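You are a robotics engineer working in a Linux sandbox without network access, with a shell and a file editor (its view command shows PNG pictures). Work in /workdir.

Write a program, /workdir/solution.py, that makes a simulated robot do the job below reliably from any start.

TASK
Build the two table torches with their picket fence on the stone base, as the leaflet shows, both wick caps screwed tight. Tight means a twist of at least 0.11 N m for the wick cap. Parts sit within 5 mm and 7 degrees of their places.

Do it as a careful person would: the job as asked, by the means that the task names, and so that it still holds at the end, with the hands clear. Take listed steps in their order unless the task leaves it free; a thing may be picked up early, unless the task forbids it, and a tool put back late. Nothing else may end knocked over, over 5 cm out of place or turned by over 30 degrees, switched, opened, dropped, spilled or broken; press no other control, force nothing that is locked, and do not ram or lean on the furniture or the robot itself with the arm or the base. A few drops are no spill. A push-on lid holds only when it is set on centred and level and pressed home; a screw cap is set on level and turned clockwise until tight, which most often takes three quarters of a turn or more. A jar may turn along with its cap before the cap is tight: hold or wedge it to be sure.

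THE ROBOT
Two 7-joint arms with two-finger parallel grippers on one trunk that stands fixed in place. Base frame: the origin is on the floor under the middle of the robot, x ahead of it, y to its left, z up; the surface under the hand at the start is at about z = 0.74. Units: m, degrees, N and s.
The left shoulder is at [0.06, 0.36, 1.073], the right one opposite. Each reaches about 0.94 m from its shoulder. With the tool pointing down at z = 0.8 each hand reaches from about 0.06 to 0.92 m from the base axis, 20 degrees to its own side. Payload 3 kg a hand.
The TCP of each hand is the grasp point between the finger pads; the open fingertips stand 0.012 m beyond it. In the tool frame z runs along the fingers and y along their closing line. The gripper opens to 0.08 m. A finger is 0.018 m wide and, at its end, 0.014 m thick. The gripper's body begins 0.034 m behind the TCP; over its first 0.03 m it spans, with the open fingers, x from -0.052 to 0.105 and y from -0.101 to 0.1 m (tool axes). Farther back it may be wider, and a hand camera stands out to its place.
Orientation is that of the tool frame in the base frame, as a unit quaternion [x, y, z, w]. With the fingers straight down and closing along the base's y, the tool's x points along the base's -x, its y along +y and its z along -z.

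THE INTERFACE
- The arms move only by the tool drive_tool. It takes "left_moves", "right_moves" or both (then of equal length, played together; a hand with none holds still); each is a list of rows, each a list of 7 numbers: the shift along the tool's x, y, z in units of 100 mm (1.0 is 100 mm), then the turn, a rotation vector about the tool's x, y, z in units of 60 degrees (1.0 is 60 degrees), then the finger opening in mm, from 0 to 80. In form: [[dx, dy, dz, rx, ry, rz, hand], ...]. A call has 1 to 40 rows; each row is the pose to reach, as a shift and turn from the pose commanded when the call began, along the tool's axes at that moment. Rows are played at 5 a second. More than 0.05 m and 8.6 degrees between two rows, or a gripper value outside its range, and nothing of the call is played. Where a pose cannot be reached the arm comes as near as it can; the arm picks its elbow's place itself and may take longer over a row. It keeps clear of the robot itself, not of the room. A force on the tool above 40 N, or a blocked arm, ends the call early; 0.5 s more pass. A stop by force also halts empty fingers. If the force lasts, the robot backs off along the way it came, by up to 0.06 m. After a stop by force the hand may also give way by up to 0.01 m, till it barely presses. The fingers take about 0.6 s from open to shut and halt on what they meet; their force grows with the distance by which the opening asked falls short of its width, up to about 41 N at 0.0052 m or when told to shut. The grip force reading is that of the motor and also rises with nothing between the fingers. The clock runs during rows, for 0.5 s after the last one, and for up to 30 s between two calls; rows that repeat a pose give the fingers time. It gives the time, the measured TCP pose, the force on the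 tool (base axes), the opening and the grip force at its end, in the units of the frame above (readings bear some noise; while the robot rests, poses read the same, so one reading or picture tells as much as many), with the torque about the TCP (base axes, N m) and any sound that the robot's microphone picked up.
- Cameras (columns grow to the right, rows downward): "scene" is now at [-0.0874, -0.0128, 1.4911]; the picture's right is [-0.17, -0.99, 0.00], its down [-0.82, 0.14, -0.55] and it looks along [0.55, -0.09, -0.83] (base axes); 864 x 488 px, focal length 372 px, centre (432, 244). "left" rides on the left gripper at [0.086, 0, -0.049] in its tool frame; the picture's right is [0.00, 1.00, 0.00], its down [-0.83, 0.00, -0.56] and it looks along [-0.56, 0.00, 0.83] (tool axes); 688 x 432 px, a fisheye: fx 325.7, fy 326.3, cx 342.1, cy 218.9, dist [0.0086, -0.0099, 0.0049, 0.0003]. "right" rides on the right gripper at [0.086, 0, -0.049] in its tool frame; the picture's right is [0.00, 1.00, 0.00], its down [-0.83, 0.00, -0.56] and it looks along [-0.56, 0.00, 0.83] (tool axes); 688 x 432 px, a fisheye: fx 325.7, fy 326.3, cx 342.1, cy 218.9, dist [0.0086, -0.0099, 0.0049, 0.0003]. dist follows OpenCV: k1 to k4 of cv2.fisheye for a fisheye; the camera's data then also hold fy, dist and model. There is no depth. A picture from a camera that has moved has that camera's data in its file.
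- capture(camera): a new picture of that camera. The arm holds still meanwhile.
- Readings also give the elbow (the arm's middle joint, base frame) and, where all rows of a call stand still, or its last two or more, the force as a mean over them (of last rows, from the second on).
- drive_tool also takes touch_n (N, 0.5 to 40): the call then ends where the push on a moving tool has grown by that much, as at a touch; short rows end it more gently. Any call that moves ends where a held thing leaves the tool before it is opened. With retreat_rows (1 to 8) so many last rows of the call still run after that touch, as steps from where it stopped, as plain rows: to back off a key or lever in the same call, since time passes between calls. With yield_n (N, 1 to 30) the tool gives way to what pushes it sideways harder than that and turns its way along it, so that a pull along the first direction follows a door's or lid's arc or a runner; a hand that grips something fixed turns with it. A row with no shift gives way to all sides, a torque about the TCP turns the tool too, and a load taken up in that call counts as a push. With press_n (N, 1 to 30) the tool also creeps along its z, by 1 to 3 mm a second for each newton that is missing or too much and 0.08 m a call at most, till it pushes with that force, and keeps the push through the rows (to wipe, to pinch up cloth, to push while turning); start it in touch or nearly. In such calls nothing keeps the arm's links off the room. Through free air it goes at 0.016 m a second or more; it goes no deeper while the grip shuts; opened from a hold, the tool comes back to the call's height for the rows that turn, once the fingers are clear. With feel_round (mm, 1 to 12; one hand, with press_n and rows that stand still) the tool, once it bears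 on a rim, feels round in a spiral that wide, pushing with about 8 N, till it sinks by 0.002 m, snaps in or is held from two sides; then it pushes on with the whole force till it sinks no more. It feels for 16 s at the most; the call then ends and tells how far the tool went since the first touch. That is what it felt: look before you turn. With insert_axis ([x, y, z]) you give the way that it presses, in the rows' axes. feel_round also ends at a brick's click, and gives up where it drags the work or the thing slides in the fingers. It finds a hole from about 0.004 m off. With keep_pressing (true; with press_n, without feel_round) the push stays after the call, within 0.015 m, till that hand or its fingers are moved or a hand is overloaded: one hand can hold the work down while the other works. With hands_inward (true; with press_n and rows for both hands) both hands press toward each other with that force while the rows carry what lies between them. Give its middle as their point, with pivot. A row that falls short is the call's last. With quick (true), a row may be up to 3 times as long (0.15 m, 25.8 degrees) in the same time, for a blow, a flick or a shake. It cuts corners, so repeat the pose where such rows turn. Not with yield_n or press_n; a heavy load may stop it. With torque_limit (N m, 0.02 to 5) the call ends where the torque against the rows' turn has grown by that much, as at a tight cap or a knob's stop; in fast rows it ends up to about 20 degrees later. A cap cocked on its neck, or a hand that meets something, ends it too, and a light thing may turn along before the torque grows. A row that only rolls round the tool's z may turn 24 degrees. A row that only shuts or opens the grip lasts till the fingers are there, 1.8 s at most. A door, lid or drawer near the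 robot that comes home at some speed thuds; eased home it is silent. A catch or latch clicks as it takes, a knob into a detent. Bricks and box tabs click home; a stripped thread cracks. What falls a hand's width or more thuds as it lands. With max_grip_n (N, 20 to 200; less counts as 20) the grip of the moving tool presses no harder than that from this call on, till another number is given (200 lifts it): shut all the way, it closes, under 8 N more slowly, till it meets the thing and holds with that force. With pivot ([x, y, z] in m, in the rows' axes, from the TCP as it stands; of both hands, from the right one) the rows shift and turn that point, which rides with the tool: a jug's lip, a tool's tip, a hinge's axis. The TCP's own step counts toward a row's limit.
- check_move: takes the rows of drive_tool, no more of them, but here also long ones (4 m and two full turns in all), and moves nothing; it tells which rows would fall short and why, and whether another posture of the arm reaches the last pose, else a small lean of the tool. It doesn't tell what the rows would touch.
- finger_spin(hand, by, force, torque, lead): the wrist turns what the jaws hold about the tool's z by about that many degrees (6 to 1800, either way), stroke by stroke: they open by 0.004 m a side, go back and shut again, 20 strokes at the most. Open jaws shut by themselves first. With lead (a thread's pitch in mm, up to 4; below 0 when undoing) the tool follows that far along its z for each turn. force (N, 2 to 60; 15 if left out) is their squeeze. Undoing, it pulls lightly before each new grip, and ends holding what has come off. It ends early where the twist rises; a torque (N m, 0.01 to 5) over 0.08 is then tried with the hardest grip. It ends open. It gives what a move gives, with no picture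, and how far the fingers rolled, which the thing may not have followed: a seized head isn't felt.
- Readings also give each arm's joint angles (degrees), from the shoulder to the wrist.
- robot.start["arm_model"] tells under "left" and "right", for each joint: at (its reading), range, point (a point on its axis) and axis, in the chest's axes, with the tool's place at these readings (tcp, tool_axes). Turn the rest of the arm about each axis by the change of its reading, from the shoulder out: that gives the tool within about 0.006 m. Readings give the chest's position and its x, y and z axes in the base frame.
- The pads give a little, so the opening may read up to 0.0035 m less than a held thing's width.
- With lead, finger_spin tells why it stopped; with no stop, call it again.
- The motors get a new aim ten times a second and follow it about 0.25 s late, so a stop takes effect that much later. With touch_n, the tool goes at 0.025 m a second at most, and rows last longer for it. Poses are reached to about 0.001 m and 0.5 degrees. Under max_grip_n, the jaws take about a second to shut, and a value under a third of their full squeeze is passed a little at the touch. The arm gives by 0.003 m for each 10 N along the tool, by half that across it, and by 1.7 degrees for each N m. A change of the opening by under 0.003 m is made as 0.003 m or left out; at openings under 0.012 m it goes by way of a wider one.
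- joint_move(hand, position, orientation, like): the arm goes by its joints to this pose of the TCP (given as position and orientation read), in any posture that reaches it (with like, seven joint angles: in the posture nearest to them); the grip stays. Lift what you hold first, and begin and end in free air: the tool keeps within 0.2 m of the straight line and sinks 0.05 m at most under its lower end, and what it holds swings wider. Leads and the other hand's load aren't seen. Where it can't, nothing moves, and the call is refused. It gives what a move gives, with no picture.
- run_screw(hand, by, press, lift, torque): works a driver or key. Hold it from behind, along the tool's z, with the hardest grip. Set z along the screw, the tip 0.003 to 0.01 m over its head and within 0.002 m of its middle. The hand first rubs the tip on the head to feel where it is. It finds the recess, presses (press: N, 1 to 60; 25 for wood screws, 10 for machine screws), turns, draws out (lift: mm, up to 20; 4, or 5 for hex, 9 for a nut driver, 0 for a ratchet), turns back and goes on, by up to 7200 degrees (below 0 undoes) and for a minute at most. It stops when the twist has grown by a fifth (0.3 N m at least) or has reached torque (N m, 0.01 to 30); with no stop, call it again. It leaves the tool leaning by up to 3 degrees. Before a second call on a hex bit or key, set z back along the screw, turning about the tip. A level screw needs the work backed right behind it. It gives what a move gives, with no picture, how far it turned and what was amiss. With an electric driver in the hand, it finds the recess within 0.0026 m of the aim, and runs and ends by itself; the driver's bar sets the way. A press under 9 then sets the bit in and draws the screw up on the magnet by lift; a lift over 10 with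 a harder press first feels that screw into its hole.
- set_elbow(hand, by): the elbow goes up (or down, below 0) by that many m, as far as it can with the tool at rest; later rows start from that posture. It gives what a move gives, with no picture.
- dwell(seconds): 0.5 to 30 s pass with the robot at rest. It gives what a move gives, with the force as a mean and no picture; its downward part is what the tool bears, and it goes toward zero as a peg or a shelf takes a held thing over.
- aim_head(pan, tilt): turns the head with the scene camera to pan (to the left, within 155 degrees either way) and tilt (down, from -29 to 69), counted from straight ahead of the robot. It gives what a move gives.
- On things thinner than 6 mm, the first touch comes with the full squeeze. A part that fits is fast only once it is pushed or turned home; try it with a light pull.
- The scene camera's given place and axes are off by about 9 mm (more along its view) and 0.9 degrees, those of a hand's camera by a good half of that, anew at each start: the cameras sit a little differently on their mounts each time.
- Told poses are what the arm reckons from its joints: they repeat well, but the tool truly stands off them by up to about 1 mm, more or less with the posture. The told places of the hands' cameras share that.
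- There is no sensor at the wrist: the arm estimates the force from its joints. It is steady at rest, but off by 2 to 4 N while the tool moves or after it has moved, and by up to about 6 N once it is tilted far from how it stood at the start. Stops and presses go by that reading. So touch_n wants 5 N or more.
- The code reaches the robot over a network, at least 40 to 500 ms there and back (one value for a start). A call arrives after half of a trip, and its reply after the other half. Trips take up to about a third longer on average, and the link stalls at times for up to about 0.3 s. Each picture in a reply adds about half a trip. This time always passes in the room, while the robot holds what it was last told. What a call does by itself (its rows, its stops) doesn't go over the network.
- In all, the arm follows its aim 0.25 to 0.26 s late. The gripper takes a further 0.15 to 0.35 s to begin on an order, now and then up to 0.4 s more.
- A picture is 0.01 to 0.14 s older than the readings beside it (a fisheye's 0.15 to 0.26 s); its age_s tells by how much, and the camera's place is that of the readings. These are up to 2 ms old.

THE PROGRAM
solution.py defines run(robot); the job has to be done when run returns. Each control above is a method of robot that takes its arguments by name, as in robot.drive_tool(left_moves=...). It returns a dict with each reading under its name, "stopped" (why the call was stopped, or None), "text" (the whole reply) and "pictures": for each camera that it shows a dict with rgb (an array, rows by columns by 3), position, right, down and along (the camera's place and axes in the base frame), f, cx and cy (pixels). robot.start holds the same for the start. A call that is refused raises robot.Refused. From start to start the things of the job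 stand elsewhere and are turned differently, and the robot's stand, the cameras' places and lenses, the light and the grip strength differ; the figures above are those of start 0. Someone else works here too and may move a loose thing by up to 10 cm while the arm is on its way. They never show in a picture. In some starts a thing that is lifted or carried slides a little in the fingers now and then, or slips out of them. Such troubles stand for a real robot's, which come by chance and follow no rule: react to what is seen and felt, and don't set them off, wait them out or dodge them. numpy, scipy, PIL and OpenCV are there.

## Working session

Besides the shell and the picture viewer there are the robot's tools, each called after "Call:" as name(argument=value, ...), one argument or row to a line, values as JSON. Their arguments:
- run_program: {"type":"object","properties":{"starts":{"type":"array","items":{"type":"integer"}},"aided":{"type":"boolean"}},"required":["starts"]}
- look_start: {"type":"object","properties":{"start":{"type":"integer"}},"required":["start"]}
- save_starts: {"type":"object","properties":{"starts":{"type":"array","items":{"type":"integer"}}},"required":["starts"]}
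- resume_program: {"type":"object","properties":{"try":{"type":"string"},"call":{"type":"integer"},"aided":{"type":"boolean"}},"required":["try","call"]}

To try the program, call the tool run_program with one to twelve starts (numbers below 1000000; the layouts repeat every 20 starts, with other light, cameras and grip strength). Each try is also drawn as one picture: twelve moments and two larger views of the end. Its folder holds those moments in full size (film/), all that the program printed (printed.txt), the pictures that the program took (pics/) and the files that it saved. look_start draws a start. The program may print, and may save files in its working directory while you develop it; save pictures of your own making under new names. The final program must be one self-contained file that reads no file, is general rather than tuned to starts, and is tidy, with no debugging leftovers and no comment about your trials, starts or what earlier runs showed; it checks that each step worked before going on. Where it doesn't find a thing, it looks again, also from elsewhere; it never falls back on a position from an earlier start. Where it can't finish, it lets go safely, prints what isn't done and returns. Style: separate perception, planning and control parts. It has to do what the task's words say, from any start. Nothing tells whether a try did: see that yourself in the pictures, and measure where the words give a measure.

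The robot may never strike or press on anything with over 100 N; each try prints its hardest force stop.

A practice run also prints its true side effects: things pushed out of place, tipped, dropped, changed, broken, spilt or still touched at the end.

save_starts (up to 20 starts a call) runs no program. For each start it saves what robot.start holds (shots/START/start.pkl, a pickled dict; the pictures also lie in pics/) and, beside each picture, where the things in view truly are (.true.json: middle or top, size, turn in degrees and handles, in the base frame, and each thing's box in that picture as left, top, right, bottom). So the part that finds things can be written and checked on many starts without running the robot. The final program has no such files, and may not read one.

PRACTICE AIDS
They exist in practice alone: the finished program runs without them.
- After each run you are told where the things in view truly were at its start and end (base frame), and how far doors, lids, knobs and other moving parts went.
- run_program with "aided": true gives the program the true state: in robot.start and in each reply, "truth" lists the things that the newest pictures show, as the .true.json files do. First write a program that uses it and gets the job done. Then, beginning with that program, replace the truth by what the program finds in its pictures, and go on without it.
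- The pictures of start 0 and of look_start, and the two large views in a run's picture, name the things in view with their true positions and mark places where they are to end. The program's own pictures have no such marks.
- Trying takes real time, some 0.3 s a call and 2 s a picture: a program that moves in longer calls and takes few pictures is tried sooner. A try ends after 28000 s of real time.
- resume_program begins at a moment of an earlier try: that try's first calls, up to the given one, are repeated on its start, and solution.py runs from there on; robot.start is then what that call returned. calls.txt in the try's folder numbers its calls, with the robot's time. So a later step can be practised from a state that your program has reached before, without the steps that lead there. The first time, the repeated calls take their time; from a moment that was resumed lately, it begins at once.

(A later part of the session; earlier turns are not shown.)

```bash
cd /workdir && cat src/50* src/60*
```

```text
LEAST_SUPPORT, SURE_SUPPORT = 0.55, 0.62
STONE_YAWS = np.arange(-40, 41, 10)
# How far a thing is likely to be, and how far it may be, from where it is thought to be:
# shifts along and turns about x, y and z.
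KNOWN_STONE = ((0.003, 0.003, 0, 0, 0, 1),)
SPOTTED_STONE = ((0.006, 0.006, 0, 0, 0, 4),)
STANDING = ((0.004, 0.004, 0, 0, 0, 3), (0.012, 0.012, 0, 0, 0, 8))
ASKEW = ((0.007, 0.007, 0, 0, 0, 10), (0.006, 0.006, 0.006, 8, 8, 5))
BUILT = ((0.0015, 0.0015, 0.0005, 1, 1, 0.5), (0.006, 0.006, 0.001, 3, 3, 1))
PLACED = ((0.0015, 0.0015, 0.002, 1.5, 1.5, 0.5), (0.007, 0.007, 0.001, 2, 2, 1), (0.003, 0.003, 0.005, 8, 8, 2))
HELD = ((0.0015, 0.0012, 0.0006, 1, 2, 0.5), (0.003, 0.0012, 0.006, 1, 6, 0.5))
MOUNT_GUESSES = list(product((-0.007, 0, 0.007), (-0.007, 0, 0.007), (-0.01, 0, 0.01)))
MOUNT_SHIFT, MOUNT_TURN = (0.003, 0.003, 0.004, 0, 0, 0), (0.0003, 0.0003, 0.0003, 0.4, 0.4, 0.4)


class World:
    """Where things are, as far as the pictures have shown."""

    def __init__(self):
        self.stone, self.middle = None, None
        self.built, self.loose = {}, []
        self.room, self.sides, self.table = None, None, None

    def others(self, *left_out):
        return [thing for thing in (self.stone, *self.built.values(), *self.loose) if thing not in left_out]

    def seat(self, kind, y):
        return self.stone.frame @ placed((0, y, kind.seat))

    def bearers(self, kind, y):
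        """The parts on which a part of this kind goes."""
        return [thing for (other, at), thing in self.built.items()
                if other is GOES_ON.get(kind) and (at == y or not kind.round)]

    def mouth(self, kind, y):
        """The frame at which a part begins to go onto its seat."""
        tops = np.array([apply(thing.frame, thing.shape.height * UP) for thing in self.bearers(kind, y)])
        if len(tops) == 0:
            return self.stone.frame @ placed((0, y, kind.entry))
        across = (tops[0] - tops[-1]) * np.sign(tops[0, 1] - tops[-1, 1])
        return placed([*tops.mean(axis=0)[:2], TABLE + kind.entry], np.degrees(np.arctan2(-across[0], across[1])))

    def sits(self, thing, y):
        """Whether a part is upright and all the way down on its seat."""
        kind = thing.kind
        beside = length(thing.place[:2] - self.mouth(kind, y)[:2, 3])
        above = thing.place[2] - TABLE - kind.seat
        return beside < 0.012 and above < min(0.004, kind.entry - kind.seat) and lean_of(thing.frame) < 7

    def due(self, thing):
        """The vacant seat for a loose part that is nearest to it, as y along the stone."""
        vacant = [y for y in PARTS[thing.kind].values() if (thing.kind, y) not in self.built]
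        return min(vacant, key=lambda y: length(self.seat(thing.kind, y)[:3, 3] - thing.place))

    def rate(self, thing, views, slacks):
        """Corrects a thing's frame if the views show it near there; tells how much of its outline they show."""
        hiders = [(other.shape, other.frame) for other in self.others(thing)
                  if length(other.place[:2] - thing.place[:2]) < 0.25]
        if thing.kind is CANE and not thing.fallen:
            hiders.append((SOCKET_SHAPE, thing.frame))
        turns = thing.fallen or not thing.kind.round
        fit = locate(thing.shape, thing.frame, views, np.multiply(slacks, [1] * 5 + [turns]), hiders)
        if fit.support >= LEAST_SUPPORT:
            self.shift(thing, fit.frame)
        return fit.support

    def measure(self, thing, views, slacks):
        """Corrects a thing's frame by the views; tells whether they show it there."""
        return self.rate(thing, views, slacks) >= LEAST_SUPPORT

    def shift(self, thing, frame):
        if thing is self.stone:
            for part in self.built.values():
                part.frame = frame @ np.linalg.inv(thing.frame) @ part.frame
        thing.frame = frame

    def spot_stone(self, views):
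        """Takes the stone to be at the likeliest place; tells whether anything there is like it."""
        middle, reach = ((0.62, 0), (0.35, 0.35)) if self.middle is None else (self.middle, (0.26, 0.35))
        score, frame = Volume(views, middle, reach, 0.06).matches(STONE.shape, STONE_YAWS, count=1)[0]
        if score < 0.5:
            return False
        self.stone = self.stone or Thing(STONE, frame)
        self.shift(self.stone, frame)
        return True

    def find_stone(self, views):
        return (self.measure(self.stone, views, KNOWN_STONE)
                or self.spot_stone(views) and self.measure(self.stone, views, SPOTTED_STONE))

    def calibrate(self, views):
        """How a hand's camera sits on its mount: the fingers show its shift, and the stone its turn."""
        def fit_fingers(shown, mount):
            for view in shown:
                view.correct(mount)
            return fit_outline(shown[0].hiders[0][0], np.eye(4), shown, (0,) * 6, in_hand=True, mount_slack=MOUNT_SHIFT)

        trials = [(fit_fingers(views[1:3], np.r_[shift, 0, 0, 0]).support, views[1].mount) for shift in MOUNT_GUESSES]
        mount = max(trials, key=lambda trial: trial[0])[1]
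        for _ in range(3):
            near = fit_fingers(views, mount)
            far = fit_outline(STONE.shape, self.stone.frame, views, (0.005, 0.005, 0.001, 0.05, 0.05, 2),
                              mount_slack=MOUNT_TURN)
            self.shift(self.stone, placed([*far.frame[:2, 3], TABLE], yaw_of(far.frame)))
            mount = views[0].mount
        if min(near.support, far.support) < LEAST_SUPPORT:
            raise Trouble("the stone and the fingers are not seen clearly")
        return mount

    def missing(self, kind):
        return len(PARTS[kind]) - sum(thing.kind is kind for thing in self.others())

    def is_new(self, thing):
        """Whether a part of its kind is missing, and no known thing is in its place."""
        return self.missing(thing.kind) and all(
            other.shape.distance(apply(np.linalg.inv(other.frame), [thing.middle]))[0] > 0.006 for other in self.others())

    def guesses(self, volume, kind, leans, feet, count):
        """The likeliest places for a part that rests at one of these leans and heights."""
        found = []
        for lean, foot in product(leans, feet):
            rest = nudge(np.radians([0, 0, 0, -lean, 0, 0])) @ placed(-kind.shape.height / 2 * UP)
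            rest[2, 3] -= apply(rest, kind.shape.corners)[:, 2].min()
            yaws = [0] if kind.round and not lean else np.arange(-180, 180, 7.5)
            found += [(score, Thing(kind, frame @ rest))
                      for score, frame in volume.matches(kind.shape.moved(rest), yaws, foot, count=8)]
        tried = []
        for _, thing in sorted(found, key=lambda match: -match[0]):
            if len(tried) < count and self.is_new(thing) and sum(length(thing.middle - at) < 0.05 for at in tried) < 9:
                tried.append(thing.middle)
                yield thing

    def find_parts(self, views):
        """Looks for the missing parts: first as they are laid out, then as they may have come down."""
        volume = Volume(views, self.middle + (0.04, 0), (0.3, 0.62), 0.2)
        for kind in filter(self.missing, PARTS):
            for thing in self.guesses(volume, kind, [0], [kind.stands], 5):
                if self.rate(thing, views, STANDING) >= SURE_SUPPORT and self.is_new(thing):
                    self.loose.append(thing)
        rated = [(self.rate(thing, views, ASKEW), thing) for kind in filter(self.missing, PARTS)
                 for thing in self.guesses(volume, kind, [0, *kind.lies], [0, STONE_TOP], 24)]
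        for support, thing in sorted(rated, key=lambda pair: -pair[0]):
            if support >= SURE_SUPPORT and self.is_new(thing):
                self.loose.append(thing)

    def find_seated(self, views, kind, y):
        """Looks whether a missing part has come down on this seat."""
        for height in np.arange(0, kind.entry - kind.seat + 0.005, 0.008):
            thing = Thing(kind, placed(height * UP) @ self.seat(kind, y))
            if self.missing(kind) and self.rate(thing, views, PLACED) >= SURE_SUPPORT:
                self.loose.append(thing)
                return

    def map_room(self, views, scenes):
        """Notes the table and everything over it that is not part of the job."""
        volume = Volume(views, self.middle + (0.04, 0), (0.3, 0.68), 0.28)
        clutter = volume.clutter()
        points = np.r_[clutter[self.apart(clutter, self.others()) > 0.012], parasol_points(scenes)]
        self.room = np.c_[points, np.full(len(points), 0.003)]
        self.table = volume.ground[binary_erosion(volume.table(), iterations=16)]
        across = volume.ground[volume.table()][:, 1]
        self.sides = (across.min(), across.max())

    @staticmethod
    def apart(points, things):
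        """How far the points are from the things, as seen from above."""
        return KDTree(np.concatenate([thing.balls()[:, :2] for thing in things])).query(points[:, :2])[0]


# ======================================================================== planning

DOWN = np.diag([-1.0, 1.0, -1.0])
STEP, TURN = 0.047, 8.2
JOINT_MARGIN, JOINT_STEP = 8, 4
ELBOW_RADIUS = 0.12


@dataclass(frozen=True, eq=False)
class Stance:
    """A pose of the tool. The camera looks toward yaw, and pitch tips the fingers that way."""
    place: np.ndarray
    yaw: float = 0.0
    pitch: float = 0.0

    @cached_property
    def frame(self):
        frame = placed(self.place, self.yaw)
        frame[:3, :3] = frame[:3, :3] @ Rotation.from_euler("y", -self.pitch, degrees=True).as_matrix() @ DOWN
        return frame

    @staticmethod
    def of(frame, near):
        """The stance of a tool's frame, with its yaw counted to lie near the given one."""
        yaw = near + wrapped(np.degrees(np.arctan2(-frame[0, 1], frame[1, 1])) - near)
        ahead, _, up = placed((0, 0, 0), -yaw)[:3, :3] @ frame[:3, 2]
        return Stance(frame[:3, 3].copy(), yaw, np.degrees(np.arctan2(ahead, -up)))

    @property
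    def level(self):
        return abs(self.pitch) > 70

    def at(self, height):
        return replace(self, place=np.r_[self.place[:2], height])

    def raised(self, rise):
        return self.at(self.place[2] + rise)


def glide(start, end, step=STEP, turn=TURN):
    """Frames on the straight way from one frame to another, without the first."""
    shift = end[:3, 3] - start[:3, 3]
    twist = Rotation.from_matrix(start[:3, :3].T @ end[:3, :3]).as_rotvec()
    count = int(np.ceil(max(length(shift) / step, np.degrees(length(twist)) / turn, 1e-6)))
    shares = np.arange(1, count + 1)[:, None] / count
    frames = np.tile(start, (count, 1, 1))
    frames[:, :3, 3] += shares * shift
    frames[:, :3, :3] = start[:3, :3] @ Rotation.from_rotvec(shares * twist).as_matrix()
    return list(frames)


def route(stances, start=None, step=STEP):
    """Frames on the way through the stances, turning the way their yaws count."""
    frames = [stances[0].frame if start is None else start]
    for a, b in zip(stances, stances[1:]):
        legs = max(1, int(np.ceil(abs(b.yaw - a.yaw) / 90)))
        for share in np.arange(1, legs + 1) / legs:
            mix = [x + share * (y - x) for x, y in ((a.place, b.place), (a.yaw, b.yaw), (a.pitch, b.pitch))]
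            frames += glide(frames[-1], Stance(*mix).frame, step)
    return frames[1:]


@cache
def hand_boxes(opening=None):
    """The hand as boxes in the tool's frame, each a frame and half sizes; with an opening, the fingers too."""
    spans = [((-0.033, 0.033), (-0.102, 0.102), (-0.130, -0.034)),
             ((-0.052, 0.000), (-0.018, 0.018), (-0.105, -0.034)),
             ((-0.046, 0.046), (-0.085, 0.085), (-0.160, -0.100)),
             ((0.000, 0.110), (-0.023, 0.023), (-0.115, -0.063))]
    for side in (-1, 1) if opening else ():
        inner = side * (opening / 2 + 0.002)
        spans += [((-0.009, 0.009), (inner, inner + side * 0.016), (-0.012, 0.0135)),
                  ((-0.011, 0.011), (inner, inner + side * 0.028), (-0.036, -0.012))]
    camera = nudge(np.array([0.0925, 0, -0.0585, 0, np.radians(-34), 0]))
    return [(placed(np.mean(span, axis=1)), np.ptp(span, axis=1) / 2) for span in spans] + [
        (camera, np.array([0.022, 0.022, 0.012]))]


class Kinematics:
    """One arm's joints, and how they follow the tool: by the least change at each step."""

    def __init__(self, start, hand):
        model = start["arm_model"][hand]
        chest, origin = np.array(start["chest axes"]).T, np.array(start["chest position"])
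        self.rest, self.range = np.array(model["at"]), np.array(model["range"])
        self.points = np.array(model["point"]) @ chest.T + origin
        self.axes = np.array(model["axis"]) @ chest.T
        self.axes /= length(self.axes)[:, None]
        self.crosses = np.cross(np.eye(3), self.axes[:, None])
        self.tool = placed(chest @ model["tcp"] + origin)
        self.tool[:3, :3] = Rotation.from_matrix(chest @ np.array(model["tool_axes"]).T).as_matrix()

    def forward(self, joints):
        """The tool's frame, and a point and the axis of each joint."""
        angles = np.radians(joints - self.rest)[:, None, None]
        turns = np.eye(3) + np.sin(angles) * self.crosses + (1 - np.cos(angles)) * self.crosses @ self.crosses
        links = np.tile(np.eye(4), (7, 1, 1))
        links[:, :3, :3] = turns
        links[:, :3, 3] = self.points - np.einsum("nij,nj->ni", turns, self.points)
        for i in range(1, 7):
            links[i] = links[i - 1] @ links[i]
        points = np.einsum("nij,nj->ni", links[:, :3, :3], self.points) + links[:, :3, 3]
        return links[6] @ self.tool, points, np.einsum("nij,nj->ni", links[:, :3, :3], self.axes)

    def track(self, joints, frames):
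        """The joints at each of the frames, as far as the arm gets without a lurch."""
        low, high = self.range.T
        for frame in frames:
            free = np.ones((7, 1))
            for _ in range(9):
                tool, points, axes = self.forward(joints)
                turn = frame[:3, :3] @ tool[:3, :3].T
                miss = np.r_[frame[:3, 3] - tool[:3, 3], (turn - turn.T)[[2, 0, 1], [1, 2, 0]] / 2]
                if length(miss) < 0.002:
                    break
                rates = free * np.c_[np.cross(axes, tool[:3, 3] - points), axes]
                change = np.degrees(rates @ np.linalg.solve(rates.T @ rates + 1e-5 * np.eye(6), miss))
                joints = joints + change / max(1, np.abs(change[:6]).max() / JOINT_STEP)
                if not low[6] <= joints[6] <= high[6]:
                    joints[6], free[6] = np.clip(joints[6], low[6], high[6]), 0
            if length(miss) >= 0.002 or self.room(joints)[:6].min() < JOINT_MARGIN or joints[3] < 45:
                return
            yield joints

    def follow(self, joints, frames):
        """The joints at each of the frames, or None where the arm would not get through them."""
        postures = list(self.track(joints, frames))
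        return postures if len(postures) == len(frames) else None

    def room(self, joints):
        return np.minimum(joints - self.range[:, 0], self.range[:, 1] - joints)

    def steps_within(self, joints, frames, sides):
        """Through how many of the frames the elbow keeps off the walls at these sides."""
        for count, posture in enumerate(self.track(joints, frames)):
            if not sides[0] + ELBOW_RADIUS < self.forward(posture)[1][3, 1] < sides[1] - ELBOW_RADIUS:
                return count
        return len(frames)

    def reaches(self, frame):
        """A quick test that the pose is not too far from the shoulder."""
        along = frame[:3, 2]
        flange = frame[:3, 3] - 0.207 * along - self.points[0]
        return np.hypot(flange @ along, length(np.cross(flange, along)) - 0.088) < 0.71

    def body(self, joints):
        """The tool's frame, and the arm from the elbow to the flange as balls (x, y, z, radius)."""
        tool, points, axes = self.forward(joints)
        elbow, wrist = points[3], points[4]
        balls = [np.r_[elbow + share * (wrist - elbow), radius]
                 for share, radius in ((0.3, 0.08), (0.55, 0.085), (0.8, 0.08), (1, 0.06))]
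        for side in (-1, 1):
            balls += [np.r_[elbow + side * 0.06 * axes[3], 0.06], np.r_[wrist + side * 0.08 * axes[5], 0.05]]
        balls += [np.r_[apply(tool, (0, 0, -back)), 0.048] for back in (0.17, 0.21, 0.25)]
        return tool, np.array(balls)


class Obstacles:
    """What the robot keeps clear of: balls (x, y, z, radius), the table and the walls at its sides."""

    def __init__(self, balls, sides):
        self.balls, self.sides = balls[np.argsort(-balls[:, 2] - balls[:, 3])], sides
        self.tops = self.balls[:, 2] + self.balls[:, 3]

    def from_hand(self, frame, boxes):
        near = self.balls[length(self.balls[:, :3] - frame[:3, 3]) - self.balls[:, 3] < 0.21]
        gaps = [0.1]
        for box, half in boxes:
            box = frame @ box
            extent = np.abs(box[:3, :3]) @ half
            gaps += [box[1, 3] - extent[1] - self.sides[0], self.sides[1] - box[1, 3] - extent[1],
                     (box[2, 3] - extent[2] - TABLE) * (2 if half.max() > 0.02 else 5)]
            if len(near):
                outside = np.abs((near[:, :3] - box[:3, 3]) @ box[:3, :3]) - half
                gaps.append((length(np.maximum(outside, 0)) - near[:, 3]).min())
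        return min(gaps)

    def from_arm(self, balls):
        lowest = (balls[:, 2] - balls[:, 3]).min()
        high = self.balls[:np.count_nonzero(self.tops > lowest - 0.03)]
        return min((balls[:, 1] - balls[:, 3] - self.sides[0]).min(), (self.sides[1] - balls[:, 1] - balls[:, 3]).min(),
                   (cdist(balls[:, :3], high[:, :3]) - balls[:, 3:] - high[:, 3]).min(initial=lowest - TABLE))
```

```bash
cd /workdir && cat src/65*
```

```text
SIDES = {"left": 1, "right": -1}
TRAVEL_Z = 1.055
HOVER = 0.085
TIGHTEST_GAP, ARM_DOUBT = 0.003, 0.005
PITCHES = (0, 12, -12, 24, -24)
MORE_PITCHES = (*PITCHES, -36, -45)
# A hand that lies nearly level comes no closer to the table with its TCP.
LEVEL_HAND_Z = TABLE + 0.029
AROUND = range(0, 360, 15)
MOST_TRIES = 120
# The holding hand takes the canister by its fingertips just over the basket, and slopes up a little,
# so that the fingers on the cap pass over its fingers and in front of its body.
HOLD_Z, HOLD_PITCH, HOLD_SHORT, HOLD_WAY = TABLE + 0.225, 94, 0.007, 0.065
SCREW_Z, STROKE = TABLE + 0.2495, 180
# Bearings at which a level hand can take a canister, each with a posture of the arm near it.
FROM_SIDE, FROM_FRONT = (20, 10, -10, 135, 100, 85, -150), (60, 42, -30, 95, -143, 43, -185)
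HOLDS = ((90, FROM_SIDE), (75, FROM_SIDE), (12, FROM_FRONT), (4, FROM_FRONT))
# Where the left hand looks from: x and y from the stone, z, yaw and pitch. The right hand mirrors it.
STATIONS = ((0, 0.35, 1.08, 0, -20), (-0.03, 0.35, 1.06, -70, 0), (-0.03, 0.10, 0.99, -80, 0),
            (-0.07, 0.04, 0.97, 0, 0), (-0.03, 0.04, 1.03, 55, 0))
MORE_STATIONS = ((-0.03, 0.30, 1.06, 35, 0), (-0.06, 0.20, 1.06, 0, 10), (0, 0.20, 1.08, -110, 0), (0, 0.12, 1.08, 0, -20))


def park_stance(hand, stone):
    return Stance(np.array([min(stone[0] + 0.02, 0.55), stone[1] + 0.35 * SIDES[hand], 1.08]))


def survey_stances(hand, middle, stations, lowest):
    side = SIDES[hand]
    return [Stance(np.array([np.clip(middle[0] + x, 0.42, 0.66), middle[1] + side * y, max(z, lowest)]), side * yaw, pitch)
            for x, y, z, yaw, pitch in stations]


def gap_cost(gap):
    return np.inf if gap < TIGHTEST_GAP else 4 * max(0.0, 1 - gap / 0.025) ** 2


def facing(hand, place, yaw, pitch):
    """A stance, with its yaw counted within the turn that the hand's wrist can make."""
    middle = -55 * SIDES[hand]
    return Stance(place, middle + wrapped(yaw - middle), pitch)


@dataclass(eq=False)
class Grasp:
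    """A hand round a thing. Its yaw differs from the thing's heading by side, and by skew till the fingers shut."""
    hand: str
    thing: Thing
    stance: Stance
    opening: float
    side: float
    skew: float
    tightness: float
    approach: "Way" = None


@dataclass
class Way:
    """A way through the air, with the joints at its end."""
    cost: float
    joints: np.ndarray = None
    stances: list = None


@dataclass
class Transfer:
    """How a hand takes a thing to where it is the goal."""
    grasp: Grasp
    goal: Thing
    release: Stance
    carry: list
    retreat: list
    cost: float


@dataclass
class Screwing:
    """How one hand holds a canister, lying level, while the other turns its cap from above."""
    holder: str
    postures: list
    high: Stance
    ready: Stance
    hold: Stance
    turner: str
    grip: Stance


class Planner:
    """Chooses hands, grips and ways, by playing them through on the arms' kinematics."""

    def __init__(self, arms, world):
        self.world = world
        self.kinematics = {hand: arm.kinematics for hand, arm in arms.items()}
        self.park = {hand: arm.park for hand, arm in arms.items()}
        self.parked = {hand: arm.parked for hand, arm in arms.items()}

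    def obstacles(self, hand, things):
        other = opposite(hand)
        gripper = [np.r_[self.park[other].place + (0, y, 0.07), 0.05] for y in (-0.06, 0, 0.06)]
        balls = [self.world.room, self.kinematics[other].body(self.parked[other])[1], gripper]
        return Obstacles(np.concatenate(balls + [thing.balls() for thing in things]), self.world.sides)

    def play(self, hand, joints, stances, obstacles, boxes):
        """The cost of going through the stances, and the joints at their end."""
        postures = self.kinematics[hand].follow(joints, route(stances))
        return (np.inf, None) if postures is None else (self.cost(hand, postures, obstacles, boxes), postures[-1])

    def cost(self, hand, postures, obstacles, boxes):
        kinematics, gap = self.kinematics[hand], np.inf
        for joints in postures:
            tool, balls = kinematics.body(joints)
            gap = min(gap, obstacles.from_arm(balls) - ARM_DOUBT, obstacles.from_hand(tool, boxes))
        return gap_cost(gap) + max(0.0, 1 - kinematics.room(np.array(postures))[:, 6].min() / JOINT_MARGIN)

    def fly(self, hand, joints, start, ends, obstacles, boxes):
        """The better way from a stance to those in ends: straight, or round by the robot's side."""
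        nearest = min(start.place[0], ends[0].place[0], self.world.stone.place[0] - 0.05)
        detour = [replace(stance, place=np.r_[nearest, stance.place[1:]]) for stance in (start, ends[0])]
        best = Way(np.inf)
        for extra, via in ((0.0, []), (0.2, detour)):
            if best.cost > extra:
                cost, reached = self.play(hand, joints, [start, *via, *ends], obstacles, boxes)
                best = min(best, Way(cost + extra, reached, [*via, ends[0]]), key=lambda way: way.cost)
        return best

    def tightness(self, hand, stance, obstacles, boxes):
        """The cost of having the hand in a stance."""
        if not self.kinematics[hand].reaches(stance.at(TRAVEL_Z).frame):
            return np.inf
        return gap_cost(min(obstacles.from_hand(stance.raised(rise).frame, boxes) for rise in (0, 0.04)))

    def grasps(self, thing, others):
        """The ways for a hand to be round the thing. One that has fallen may be taken askew."""
        found, itself = [], Obstacles(thing.balls(), self.world.sides)
        pitches = MORE_PITCHES if thing.fallen else PITCHES
        for hand in SIDES:
            obstacles = self.obstacles(hand, others)
            for place, offset, pitch in product(thing.grips(), AROUND if thing.kind.round else (90, 270), pitches):
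                stance = facing(hand, place, thing.heading + offset, pitch)
                opening = round(thing.span(stance.frame) + 0.014, 3) if thing.fallen else thing.kind.opening
                tightness = self.tightness(hand, stance, obstacles, hand_boxes(opening)) if opening <= 0.08 else np.inf
                if tightness < np.inf and itself.from_hand(stance.frame, hand_boxes()) > TIGHTEST_GAP:
                    side = 180 * (90 < offset <= 270) if thing.fallen else offset
                    found.append(Grasp(hand, thing, stance, opening, side, abs(wrapped(offset - side)), tightness))
        return sorted(found, key=lambda grasp: grasp.tightness)

    def approach(self, grasp, obstacles):
        if grasp.approach is None:
            grasp.approach = self.fly(grasp.hand, self.parked[grasp.hand], self.park[grasp.hand],
                                      self.dip(grasp.stance), obstacles, hand_boxes(grasp.opening))
        return grasp.approach

    def pairs(self, grasps, goal, obstacles):
        """Each grasp with each release that suits it, and with the least cost and the awkwardness of the pair.

        The hand pitches on the way by as much as a fallen thing is to be tipped up.
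        """
        @cache
        def releases(hand, place, yaws, pitch):
            stances = [facing(hand, np.array(place), yaw, pitch) for yaw in yaws]
            return [(self.tightness(hand, stance, obstacles[hand], hand_boxes()), stance) for stance in stances]

        for grasp in grasps:
            hand, thing, first = grasp.hand, grasp.thing, grasp.stance
            tip = thing.fallen * round(lean_of(thing.frame) - lean_of(goal.frame), 1)
            if tip and grasp.skew > 15:
                continue
            x, y, z = apply(goal.frame @ np.linalg.inv(thing.frame), first.place)
            yaws = AROUND if thing.kind.round and (tip or not thing.fallen) else (goal.heading + grasp.side,)
            for tightness, last in releases(hand, (x, y, max(z, LEVEL_HAND_Z * (abs(tip) > 45))), yaws,
                                            first.pitch + (tip if grasp.side else -tip)):
                awkward = ((abs(first.pitch) + abs(last.pitch) - abs(tip) + grasp.skew) / 40
                           + (abs(first.yaw) + abs(last.yaw) + abs(last.yaw - first.yaw) / 2) / 400
                           + length(thing.place - self.park[hand].place))
                yield grasp.tightness + tightness + awkward, awkward, grasp, last

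    def transfer(self, grasps, goal, others):
        """The best way to take a thing to the goal by one of the grasps and past the other things, or None."""
        best, bound, tries = None, np.inf, Counter()
        obstacles = {hand: self.obstacles(hand, others) for hand in SIDES}
        for least, cost, grasp, release in sorted(self.pairs(grasps, goal, obstacles), key=lambda pair: pair[0]):
            if least >= bound - 0.1 or tries.total() >= MOST_TRIES:
                break
            hand = grasp.hand
            if tries[release] > 1 or (cost := cost + self.approach(grasp, obstacles[hand]).cost) >= bound:
                continue
            tries[release] += 1
            carry = self.fly(hand, grasp.approach.joints, grasp.approach.stances[-1], self.dip(release),
                             obstacles[hand], hand_boxes())
            if (cost := cost + carry.cost) >= bound:
                continue
            retreat = self.fly(hand, carry.joints, carry.stances[-1], [self.park[hand]],
                               obstacles[hand], hand_boxes(grasp.opening))
            if (cost := cost + retreat.cost) < bound:
                best, bound = Transfer(grasp, goal, release, carry.stances, retreat.stances, cost), cost
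        return best

    def lowest_carry(self, plan, joints, others):
        """The plan's carry at the least height at which the hand and its load pass freely."""
        hand, thing, start = plan.grasp.hand, plan.grasp.thing, plan.grasp.stance
        obstacles, corners = self.obstacles(hand, others), thing.shape.corners
        load = thing.gripped(start.frame) @ placed((corners.max(axis=0) + corners.min(axis=0)) / 2)
        boxes = [*hand_boxes(thing.kind.width), (load, np.ptp(corners, axis=0) / 2)]
        for height in np.arange(max(start.place[2], plan.release.place[2]) + 0.025, TRAVEL_Z, 0.015):
            way = [stance.at(height) for stance in (start, *plan.carry)]
            postures = self.kinematics[hand].follow(joints, route([start, *way]))
            if postures and self.cost(hand, postures[-len(route(way)) - 1:], obstacles, boxes) < 0.3:
                if self.play(hand, postures[-1], [way[-1], *self.dip(plan.release)[1:]], obstacles, hand_boxes())[0] < plan.cost:
                    return way[1:]
        return plan.carry

    def to_seat(self, thing, y, others):
        """The best way for a part straight to its seat, or None."""
        if thing.fallen and thing.kind.most_tip:
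            return None
        return self.transfer(self.grasps(thing, others), Thing(thing.kind, self.world.seat(thing.kind, y)), others)

    def will_fit(self, thing, y, others):
        """Whether a part will have a good way to its seat once the earlier parts are built in."""
        earlier = list(PARTS)[:list(PARTS).index(thing.kind)]
        torches = [Thing(kind, self.world.seat(kind, at)) for kind in earlier for at in PARTS[kind].values()]
        plan = self.to_seat(thing, y, torches + [other for other in others if other.kind not in earlier])
        return plan is not None and plan.cost < (5 if thing.fallen else 3.5)

    def spots(self, thing, others):
        """Free spots on the table: the best on the thing's side of the stone, then those on the other."""
        table = self.world.table[::23]
        table = table[np.abs(table - self.world.middle)[:, 1] < 0.42]
        gaps = np.minimum(self.world.apart(table, others), KDTree(self.world.room[:, :2]).query(table)[0])
        merit = np.minimum(gaps, 0.12) + 0.3 * np.minimum(self.world.apart(table, [self.world.stone]), 0.14)
        merit -= 0.1 * length(table - thing.place[:2])
        same_side = (table[:, 1] > self.world.middle[1]) == (thing.place[1] > self.world.middle[1])
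        for own in [True] * 7 + [False] * 4:
            spot = table[np.where(same_side == own, merit, -np.inf).argmax()]
            merit[length(table - spot) < 0.06] = -np.inf
            yield spot

    def is_free(self, thing, others):
        balls = thing.balls()
        room = self.world.room[self.world.room[:, 2] < TABLE + 0.1]
        return min(self.world.apart(balls, others).min(), cdist(balls[::5, :2], room[:, :2]).min(initial=1)) > 0.02

    def stand(self, thing, grasps, spot, turn, others):
        """The ways to stand the thing at a spot; a cane stands on either end."""
        lean = lean_of(thing.frame)
        if thing.fallen and not thing.kind.most_tip:
            return []
        tips = (lean, lean - 180) if thing.kind is CANE and lean > 60 else (min(lean, thing.kind.most_tip),)
        return list(filter(None, (self.transfer(grasps, thing.set_on(spot, turn, tip), others) for tip in tips)))

    def ready(self, thing, y, others):
        """A way to stand a part on a spot from which it can be taken to its seat, or None.

        Failing that, a fallen part is laid on such a spot, turned so that the next grip can set it upright.
        """
        grasps, good, plans = self.grasps(thing, others), [], []
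        obstacles = {hand: self.obstacles(hand, others) for hand in SIDES}
        if not any(self.approach(grasp, obstacles[grasp.hand]).cost < np.inf for grasp in grasps):
            return None
        for spot, turn in product(self.spots(thing, others), [0] if thing.kind.round else range(0, 360, 90)):
            there = thing.set_on(spot, turn).upright()
            if len(plans) < 3 and self.is_free(there, others) and self.will_fit(there, y, others):
                good.append(spot)
                plans += self.stand(thing, grasps, spot, turn, others)
        if plans:
            return min(plans, key=lambda plan: plan.cost)
        for spot, turn in product(good if thing.fallen else (), range(0, 360, 45)):
            there = thing.set_on(spot, turn)
            if self.is_free(there, others) and (plan := self.transfer(grasps, there, others)):
                if self.will_fit(there, y, others) or self.stand(there, self.grasps(there, others), spot, 0, others):
                    return plan
        return None

    @staticmethod
    def dip(stance):
        above = stance.at(TRAVEL_Z)
        return [above, stance.raised(0.03), stance, above]

    def screwing(self, place, others):
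        """The best way to hold the canister at this place and turn its cap, or None."""
        best, least, body = None, np.inf, hand_boxes()
        for holder, (bearing, like) in product(SIDES, HOLDS):
            turner, yaw = opposite(holder), -SIDES[holder] * bearing
            kinematics, obstacles = self.kinematics[holder], self.obstacles(holder, others)
            ahead = placed((0, 0, 0), yaw)[:3, 0]
            hold, ready = (Stance(np.r_[place[:2], HOLD_Z] - short * ahead, yaw, HOLD_PITCH)
                           for short in (HOLD_SHORT, HOLD_SHORT + HOLD_WAY))
            high = ready.raised(0.16)
            postures = kinematics.follow(np.array(like, float), glide(kinematics.forward(like)[0], high.frame))
            if postures is None:
                continue
            swing = np.linspace(self.parked[holder], postures[-1], 25)
            grip = Stance(np.r_[place[:2], SCREW_Z], -SIDES[turner] * 30)
            stroke = replace(grip, yaw=grip.yaw - SIDES[turner] * STROKE)
            cost = (abs(bearing - 90) / 30 + self.cost(holder, swing, obstacles, body)
                    + self.play(holder, swing[-1], [high, ready, hold], obstacles, body)[0]
                    + self.play(turner, self.parked[turner], [self.park[turner], grip.raised(0.045), grip, stroke],
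                                self.obstacles(turner, others), body)[0])
            if cost < least:
                best, least = Screwing(holder, list(swing[::8]), high, ready, hold, turner, grip), cost
        return best


def opposite(hand):
    return "left" if hand == "right" else "right"
```

```bash
cd /workdir && cat src/70*
```

```text
# ======================================================================== control

TOUCH = 6
FULL_GRIP = 200
# The fingers press with their whole force when they are asked for this much less than a thing's width.
SQUEEZE = 0.007
PARKED_LIKE = np.array([-25.0, -15, 25, 135, 5, 60, 0])


class Arm:
    """Moves one arm, and takes pictures with its camera."""

    def __init__(self, robot, hand):
        self.robot, self.hand, self.reading = robot, hand, robot.start
        self.kinematics = Kinematics(robot.start, hand)
        self.opening, self.mount = self.width, None
        self.park, self.parked, self.sides = None, None, (-np.inf, np.inf)

    @property
    def frame(self):
        frame = placed(self.reading[f"{self.hand}_position"])
        frame[:3, :3] = Rotation.from_quat(self.reading[f"{self.hand}_orientation"]).as_matrix()
        return frame

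    @property
    def joints(self):
        return np.array(self.reading[f"{self.hand}_joint angles"])

    @property
    def width(self):
        return self.reading[f"{self.hand}_width"]

    @property
    def stance(self):
        joints = self.joints
        stance = Stance.of(self.frame, SIDES[self.hand] * (joints[6] - joints[0] - joints[2]))
        return facing(self.hand, stance.place, stance.yaw, stance.pitch) if stance.level else stance

    def call(self, control, **arguments):
        """Gives an order to the robot; tells why it was stopped, or None."""
        try:
            self.reading = getattr(self.robot, control)(**arguments)
        except self.robot.Refused as refusal:
            raise Trouble(f"the robot refused {control}: {refusal}") from refusal
        if "left the tool" in (self.reading["stopped"] or ""):
            self.opening += 0.02
        return self.reading["stopped"]

    def row(self, frame):
        step = np.linalg.inv(self.frame) @ frame
        turn = Rotation.from_matrix(step[:3, :3]).as_rotvec(degrees=True)
        return [*(10 * step[:3, 3]).tolist(), *(turn / 60).tolist(), min(80.0, 1000 * self.opening)]

    def free_rows(self, frames):
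        """How many of the frames can be run now. An elbow that would swing out to a wall is raised first."""
        if self.kinematics.steps_within(self.joints, frames, self.sides) < min(3, len(frames)):
            self.call("set_elbow", hand=self.hand, by=0.15)
        return max(3, self.kinematics.steps_within(self.joints, frames, self.sides))

    def drive(self, frames, **options):
        """Takes the tool through the frames and lets it settle; tells why it was stopped, or None."""
        frames = [*frames, frames[-1], frames[-1]]
        while frames:
            frames[:1], rows = glide(self.frame, frames[0]), []
            most = self.free_rows(frames[:40])
            while frames and len(rows) < most and (not rows or length(rows[-1][3:6]) < 2.5):
                last = frames.pop(0)
                rows.append(self.row(last))
            stopped = self.call("drive_tool", **{f"{self.hand}_moves": rows}, **options)
            if stopped:
                return stopped
            if len(glide(self.frame, last, 0.008, 4)) > 1:
                raise Trouble(f"the {self.hand} arm fell short")
        return None

    def move(self, frames, **options):
        stopped = self.drive(frames, **options)
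        if stopped:
            raise Trouble(stopped)

    def fly(self, *stances):
        self.move(route([self.stance, *stances], self.frame))

    def slide(self, frame, step=0.015):
        self.move(glide(self.frame, frame, step, 4))

    def lift(self, rise, step=0.015):
        self.slide(placed(rise * UP) @ self.frame, step)

    def feel(self, *legs):
        """Goes gently along legs, each a frame and a step; tells whether it ended at a touch.

        The force is read from the joints, so only a touch that comes twice at one place counts.
        """
        frames, touched = [self.frame], None
        for frame, step in legs:
            frames += glide(frames[-1], frame, step, 1)
        while len(frames) > 1 and (stopped := self.drive(frames[1:], touch_n=TOUCH)):
            if "as much as was asked" not in stopped:
                raise Trouble(stopped)
            here = self.frame[:3, 3]
            if touched is not None and length(here - touched) < 0.004:
                return True
            touched, frames = here, frames[length(np.array(frames)[:, :3, 3] - here).argmin():]
        return False

    def set_fingers(self, opening, force=FULL_GRIP):
        self.opening = opening
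        self.move([self.frame], max_grip_n=force)

    @property
    def loaded(self):
        return self.width - self.opening > 0.0018

    def grasp(self, kind, square=True):
        """Shuts the fingers on a part of this kind; its width is known if they take it square."""
        self.set_fingers(max(0.0, kind.width - SQUEEZE) * square)
        if not self.loaded or square and abs(self.width - kind.width) > 0.005:
            raise Trouble(f"the fingers did not close on the {kind.name}")

    def swing(self, postures):
        """Goes through the postures by the joints."""
        for joints in postures:
            frame = self.kinematics.forward(joints)[0]
            stopped = self.call("joint_move", hand=self.hand, position=frame[:3, 3].tolist(), like=joints.tolist(),
                                orientation=Rotation.from_matrix(frame[:3, :3]).as_quat().tolist())
            if stopped:
                raise Trouble(stopped)

    def set_park(self, stance):
        self.park = stance
        way = glide(self.kinematics.forward(PARKED_LIKE)[0], stance.frame)
        self.parked = self.kinematics.follow(PARKED_LIKE, way)[-1]

    def go_park(self, *via):
        """Goes out of the way, into a posture that keeps the elbow off the wall."""
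        self.fly(*via, self.park)
        if np.abs(self.joints - self.parked).max() > 7:
            self.swing([self.parked])

    def look(self):
        picture = self.robot.capture(camera=self.hand)["pictures"][self.hand]
        view = View(picture, self.frame, [(fingers_shape(round(self.width, 3)), self.frame)])
        if self.mount is not None:
            view.correct(self.mount)
        return view

    def screw(self):
        """Turns a cap down by a stroke; tells whether the twist rose as at a tight cap."""
        self.call("finger_spin", hand=self.hand, by=STROKE, force=20, torque=0.15, lead=2.5)
        self.opening = self.width
        return "twist at the wrist rose" in self.reading["text"]


def look_ahead(robot, head=None):
    """A view of the scene camera, with the head first turned to a pan and tilt if they are given."""
    if head:
        robot.aim_head(pan=head[0], tilt=head[1])
    return View(robot.capture(camera="scene")["pictures"]["scene"])
```

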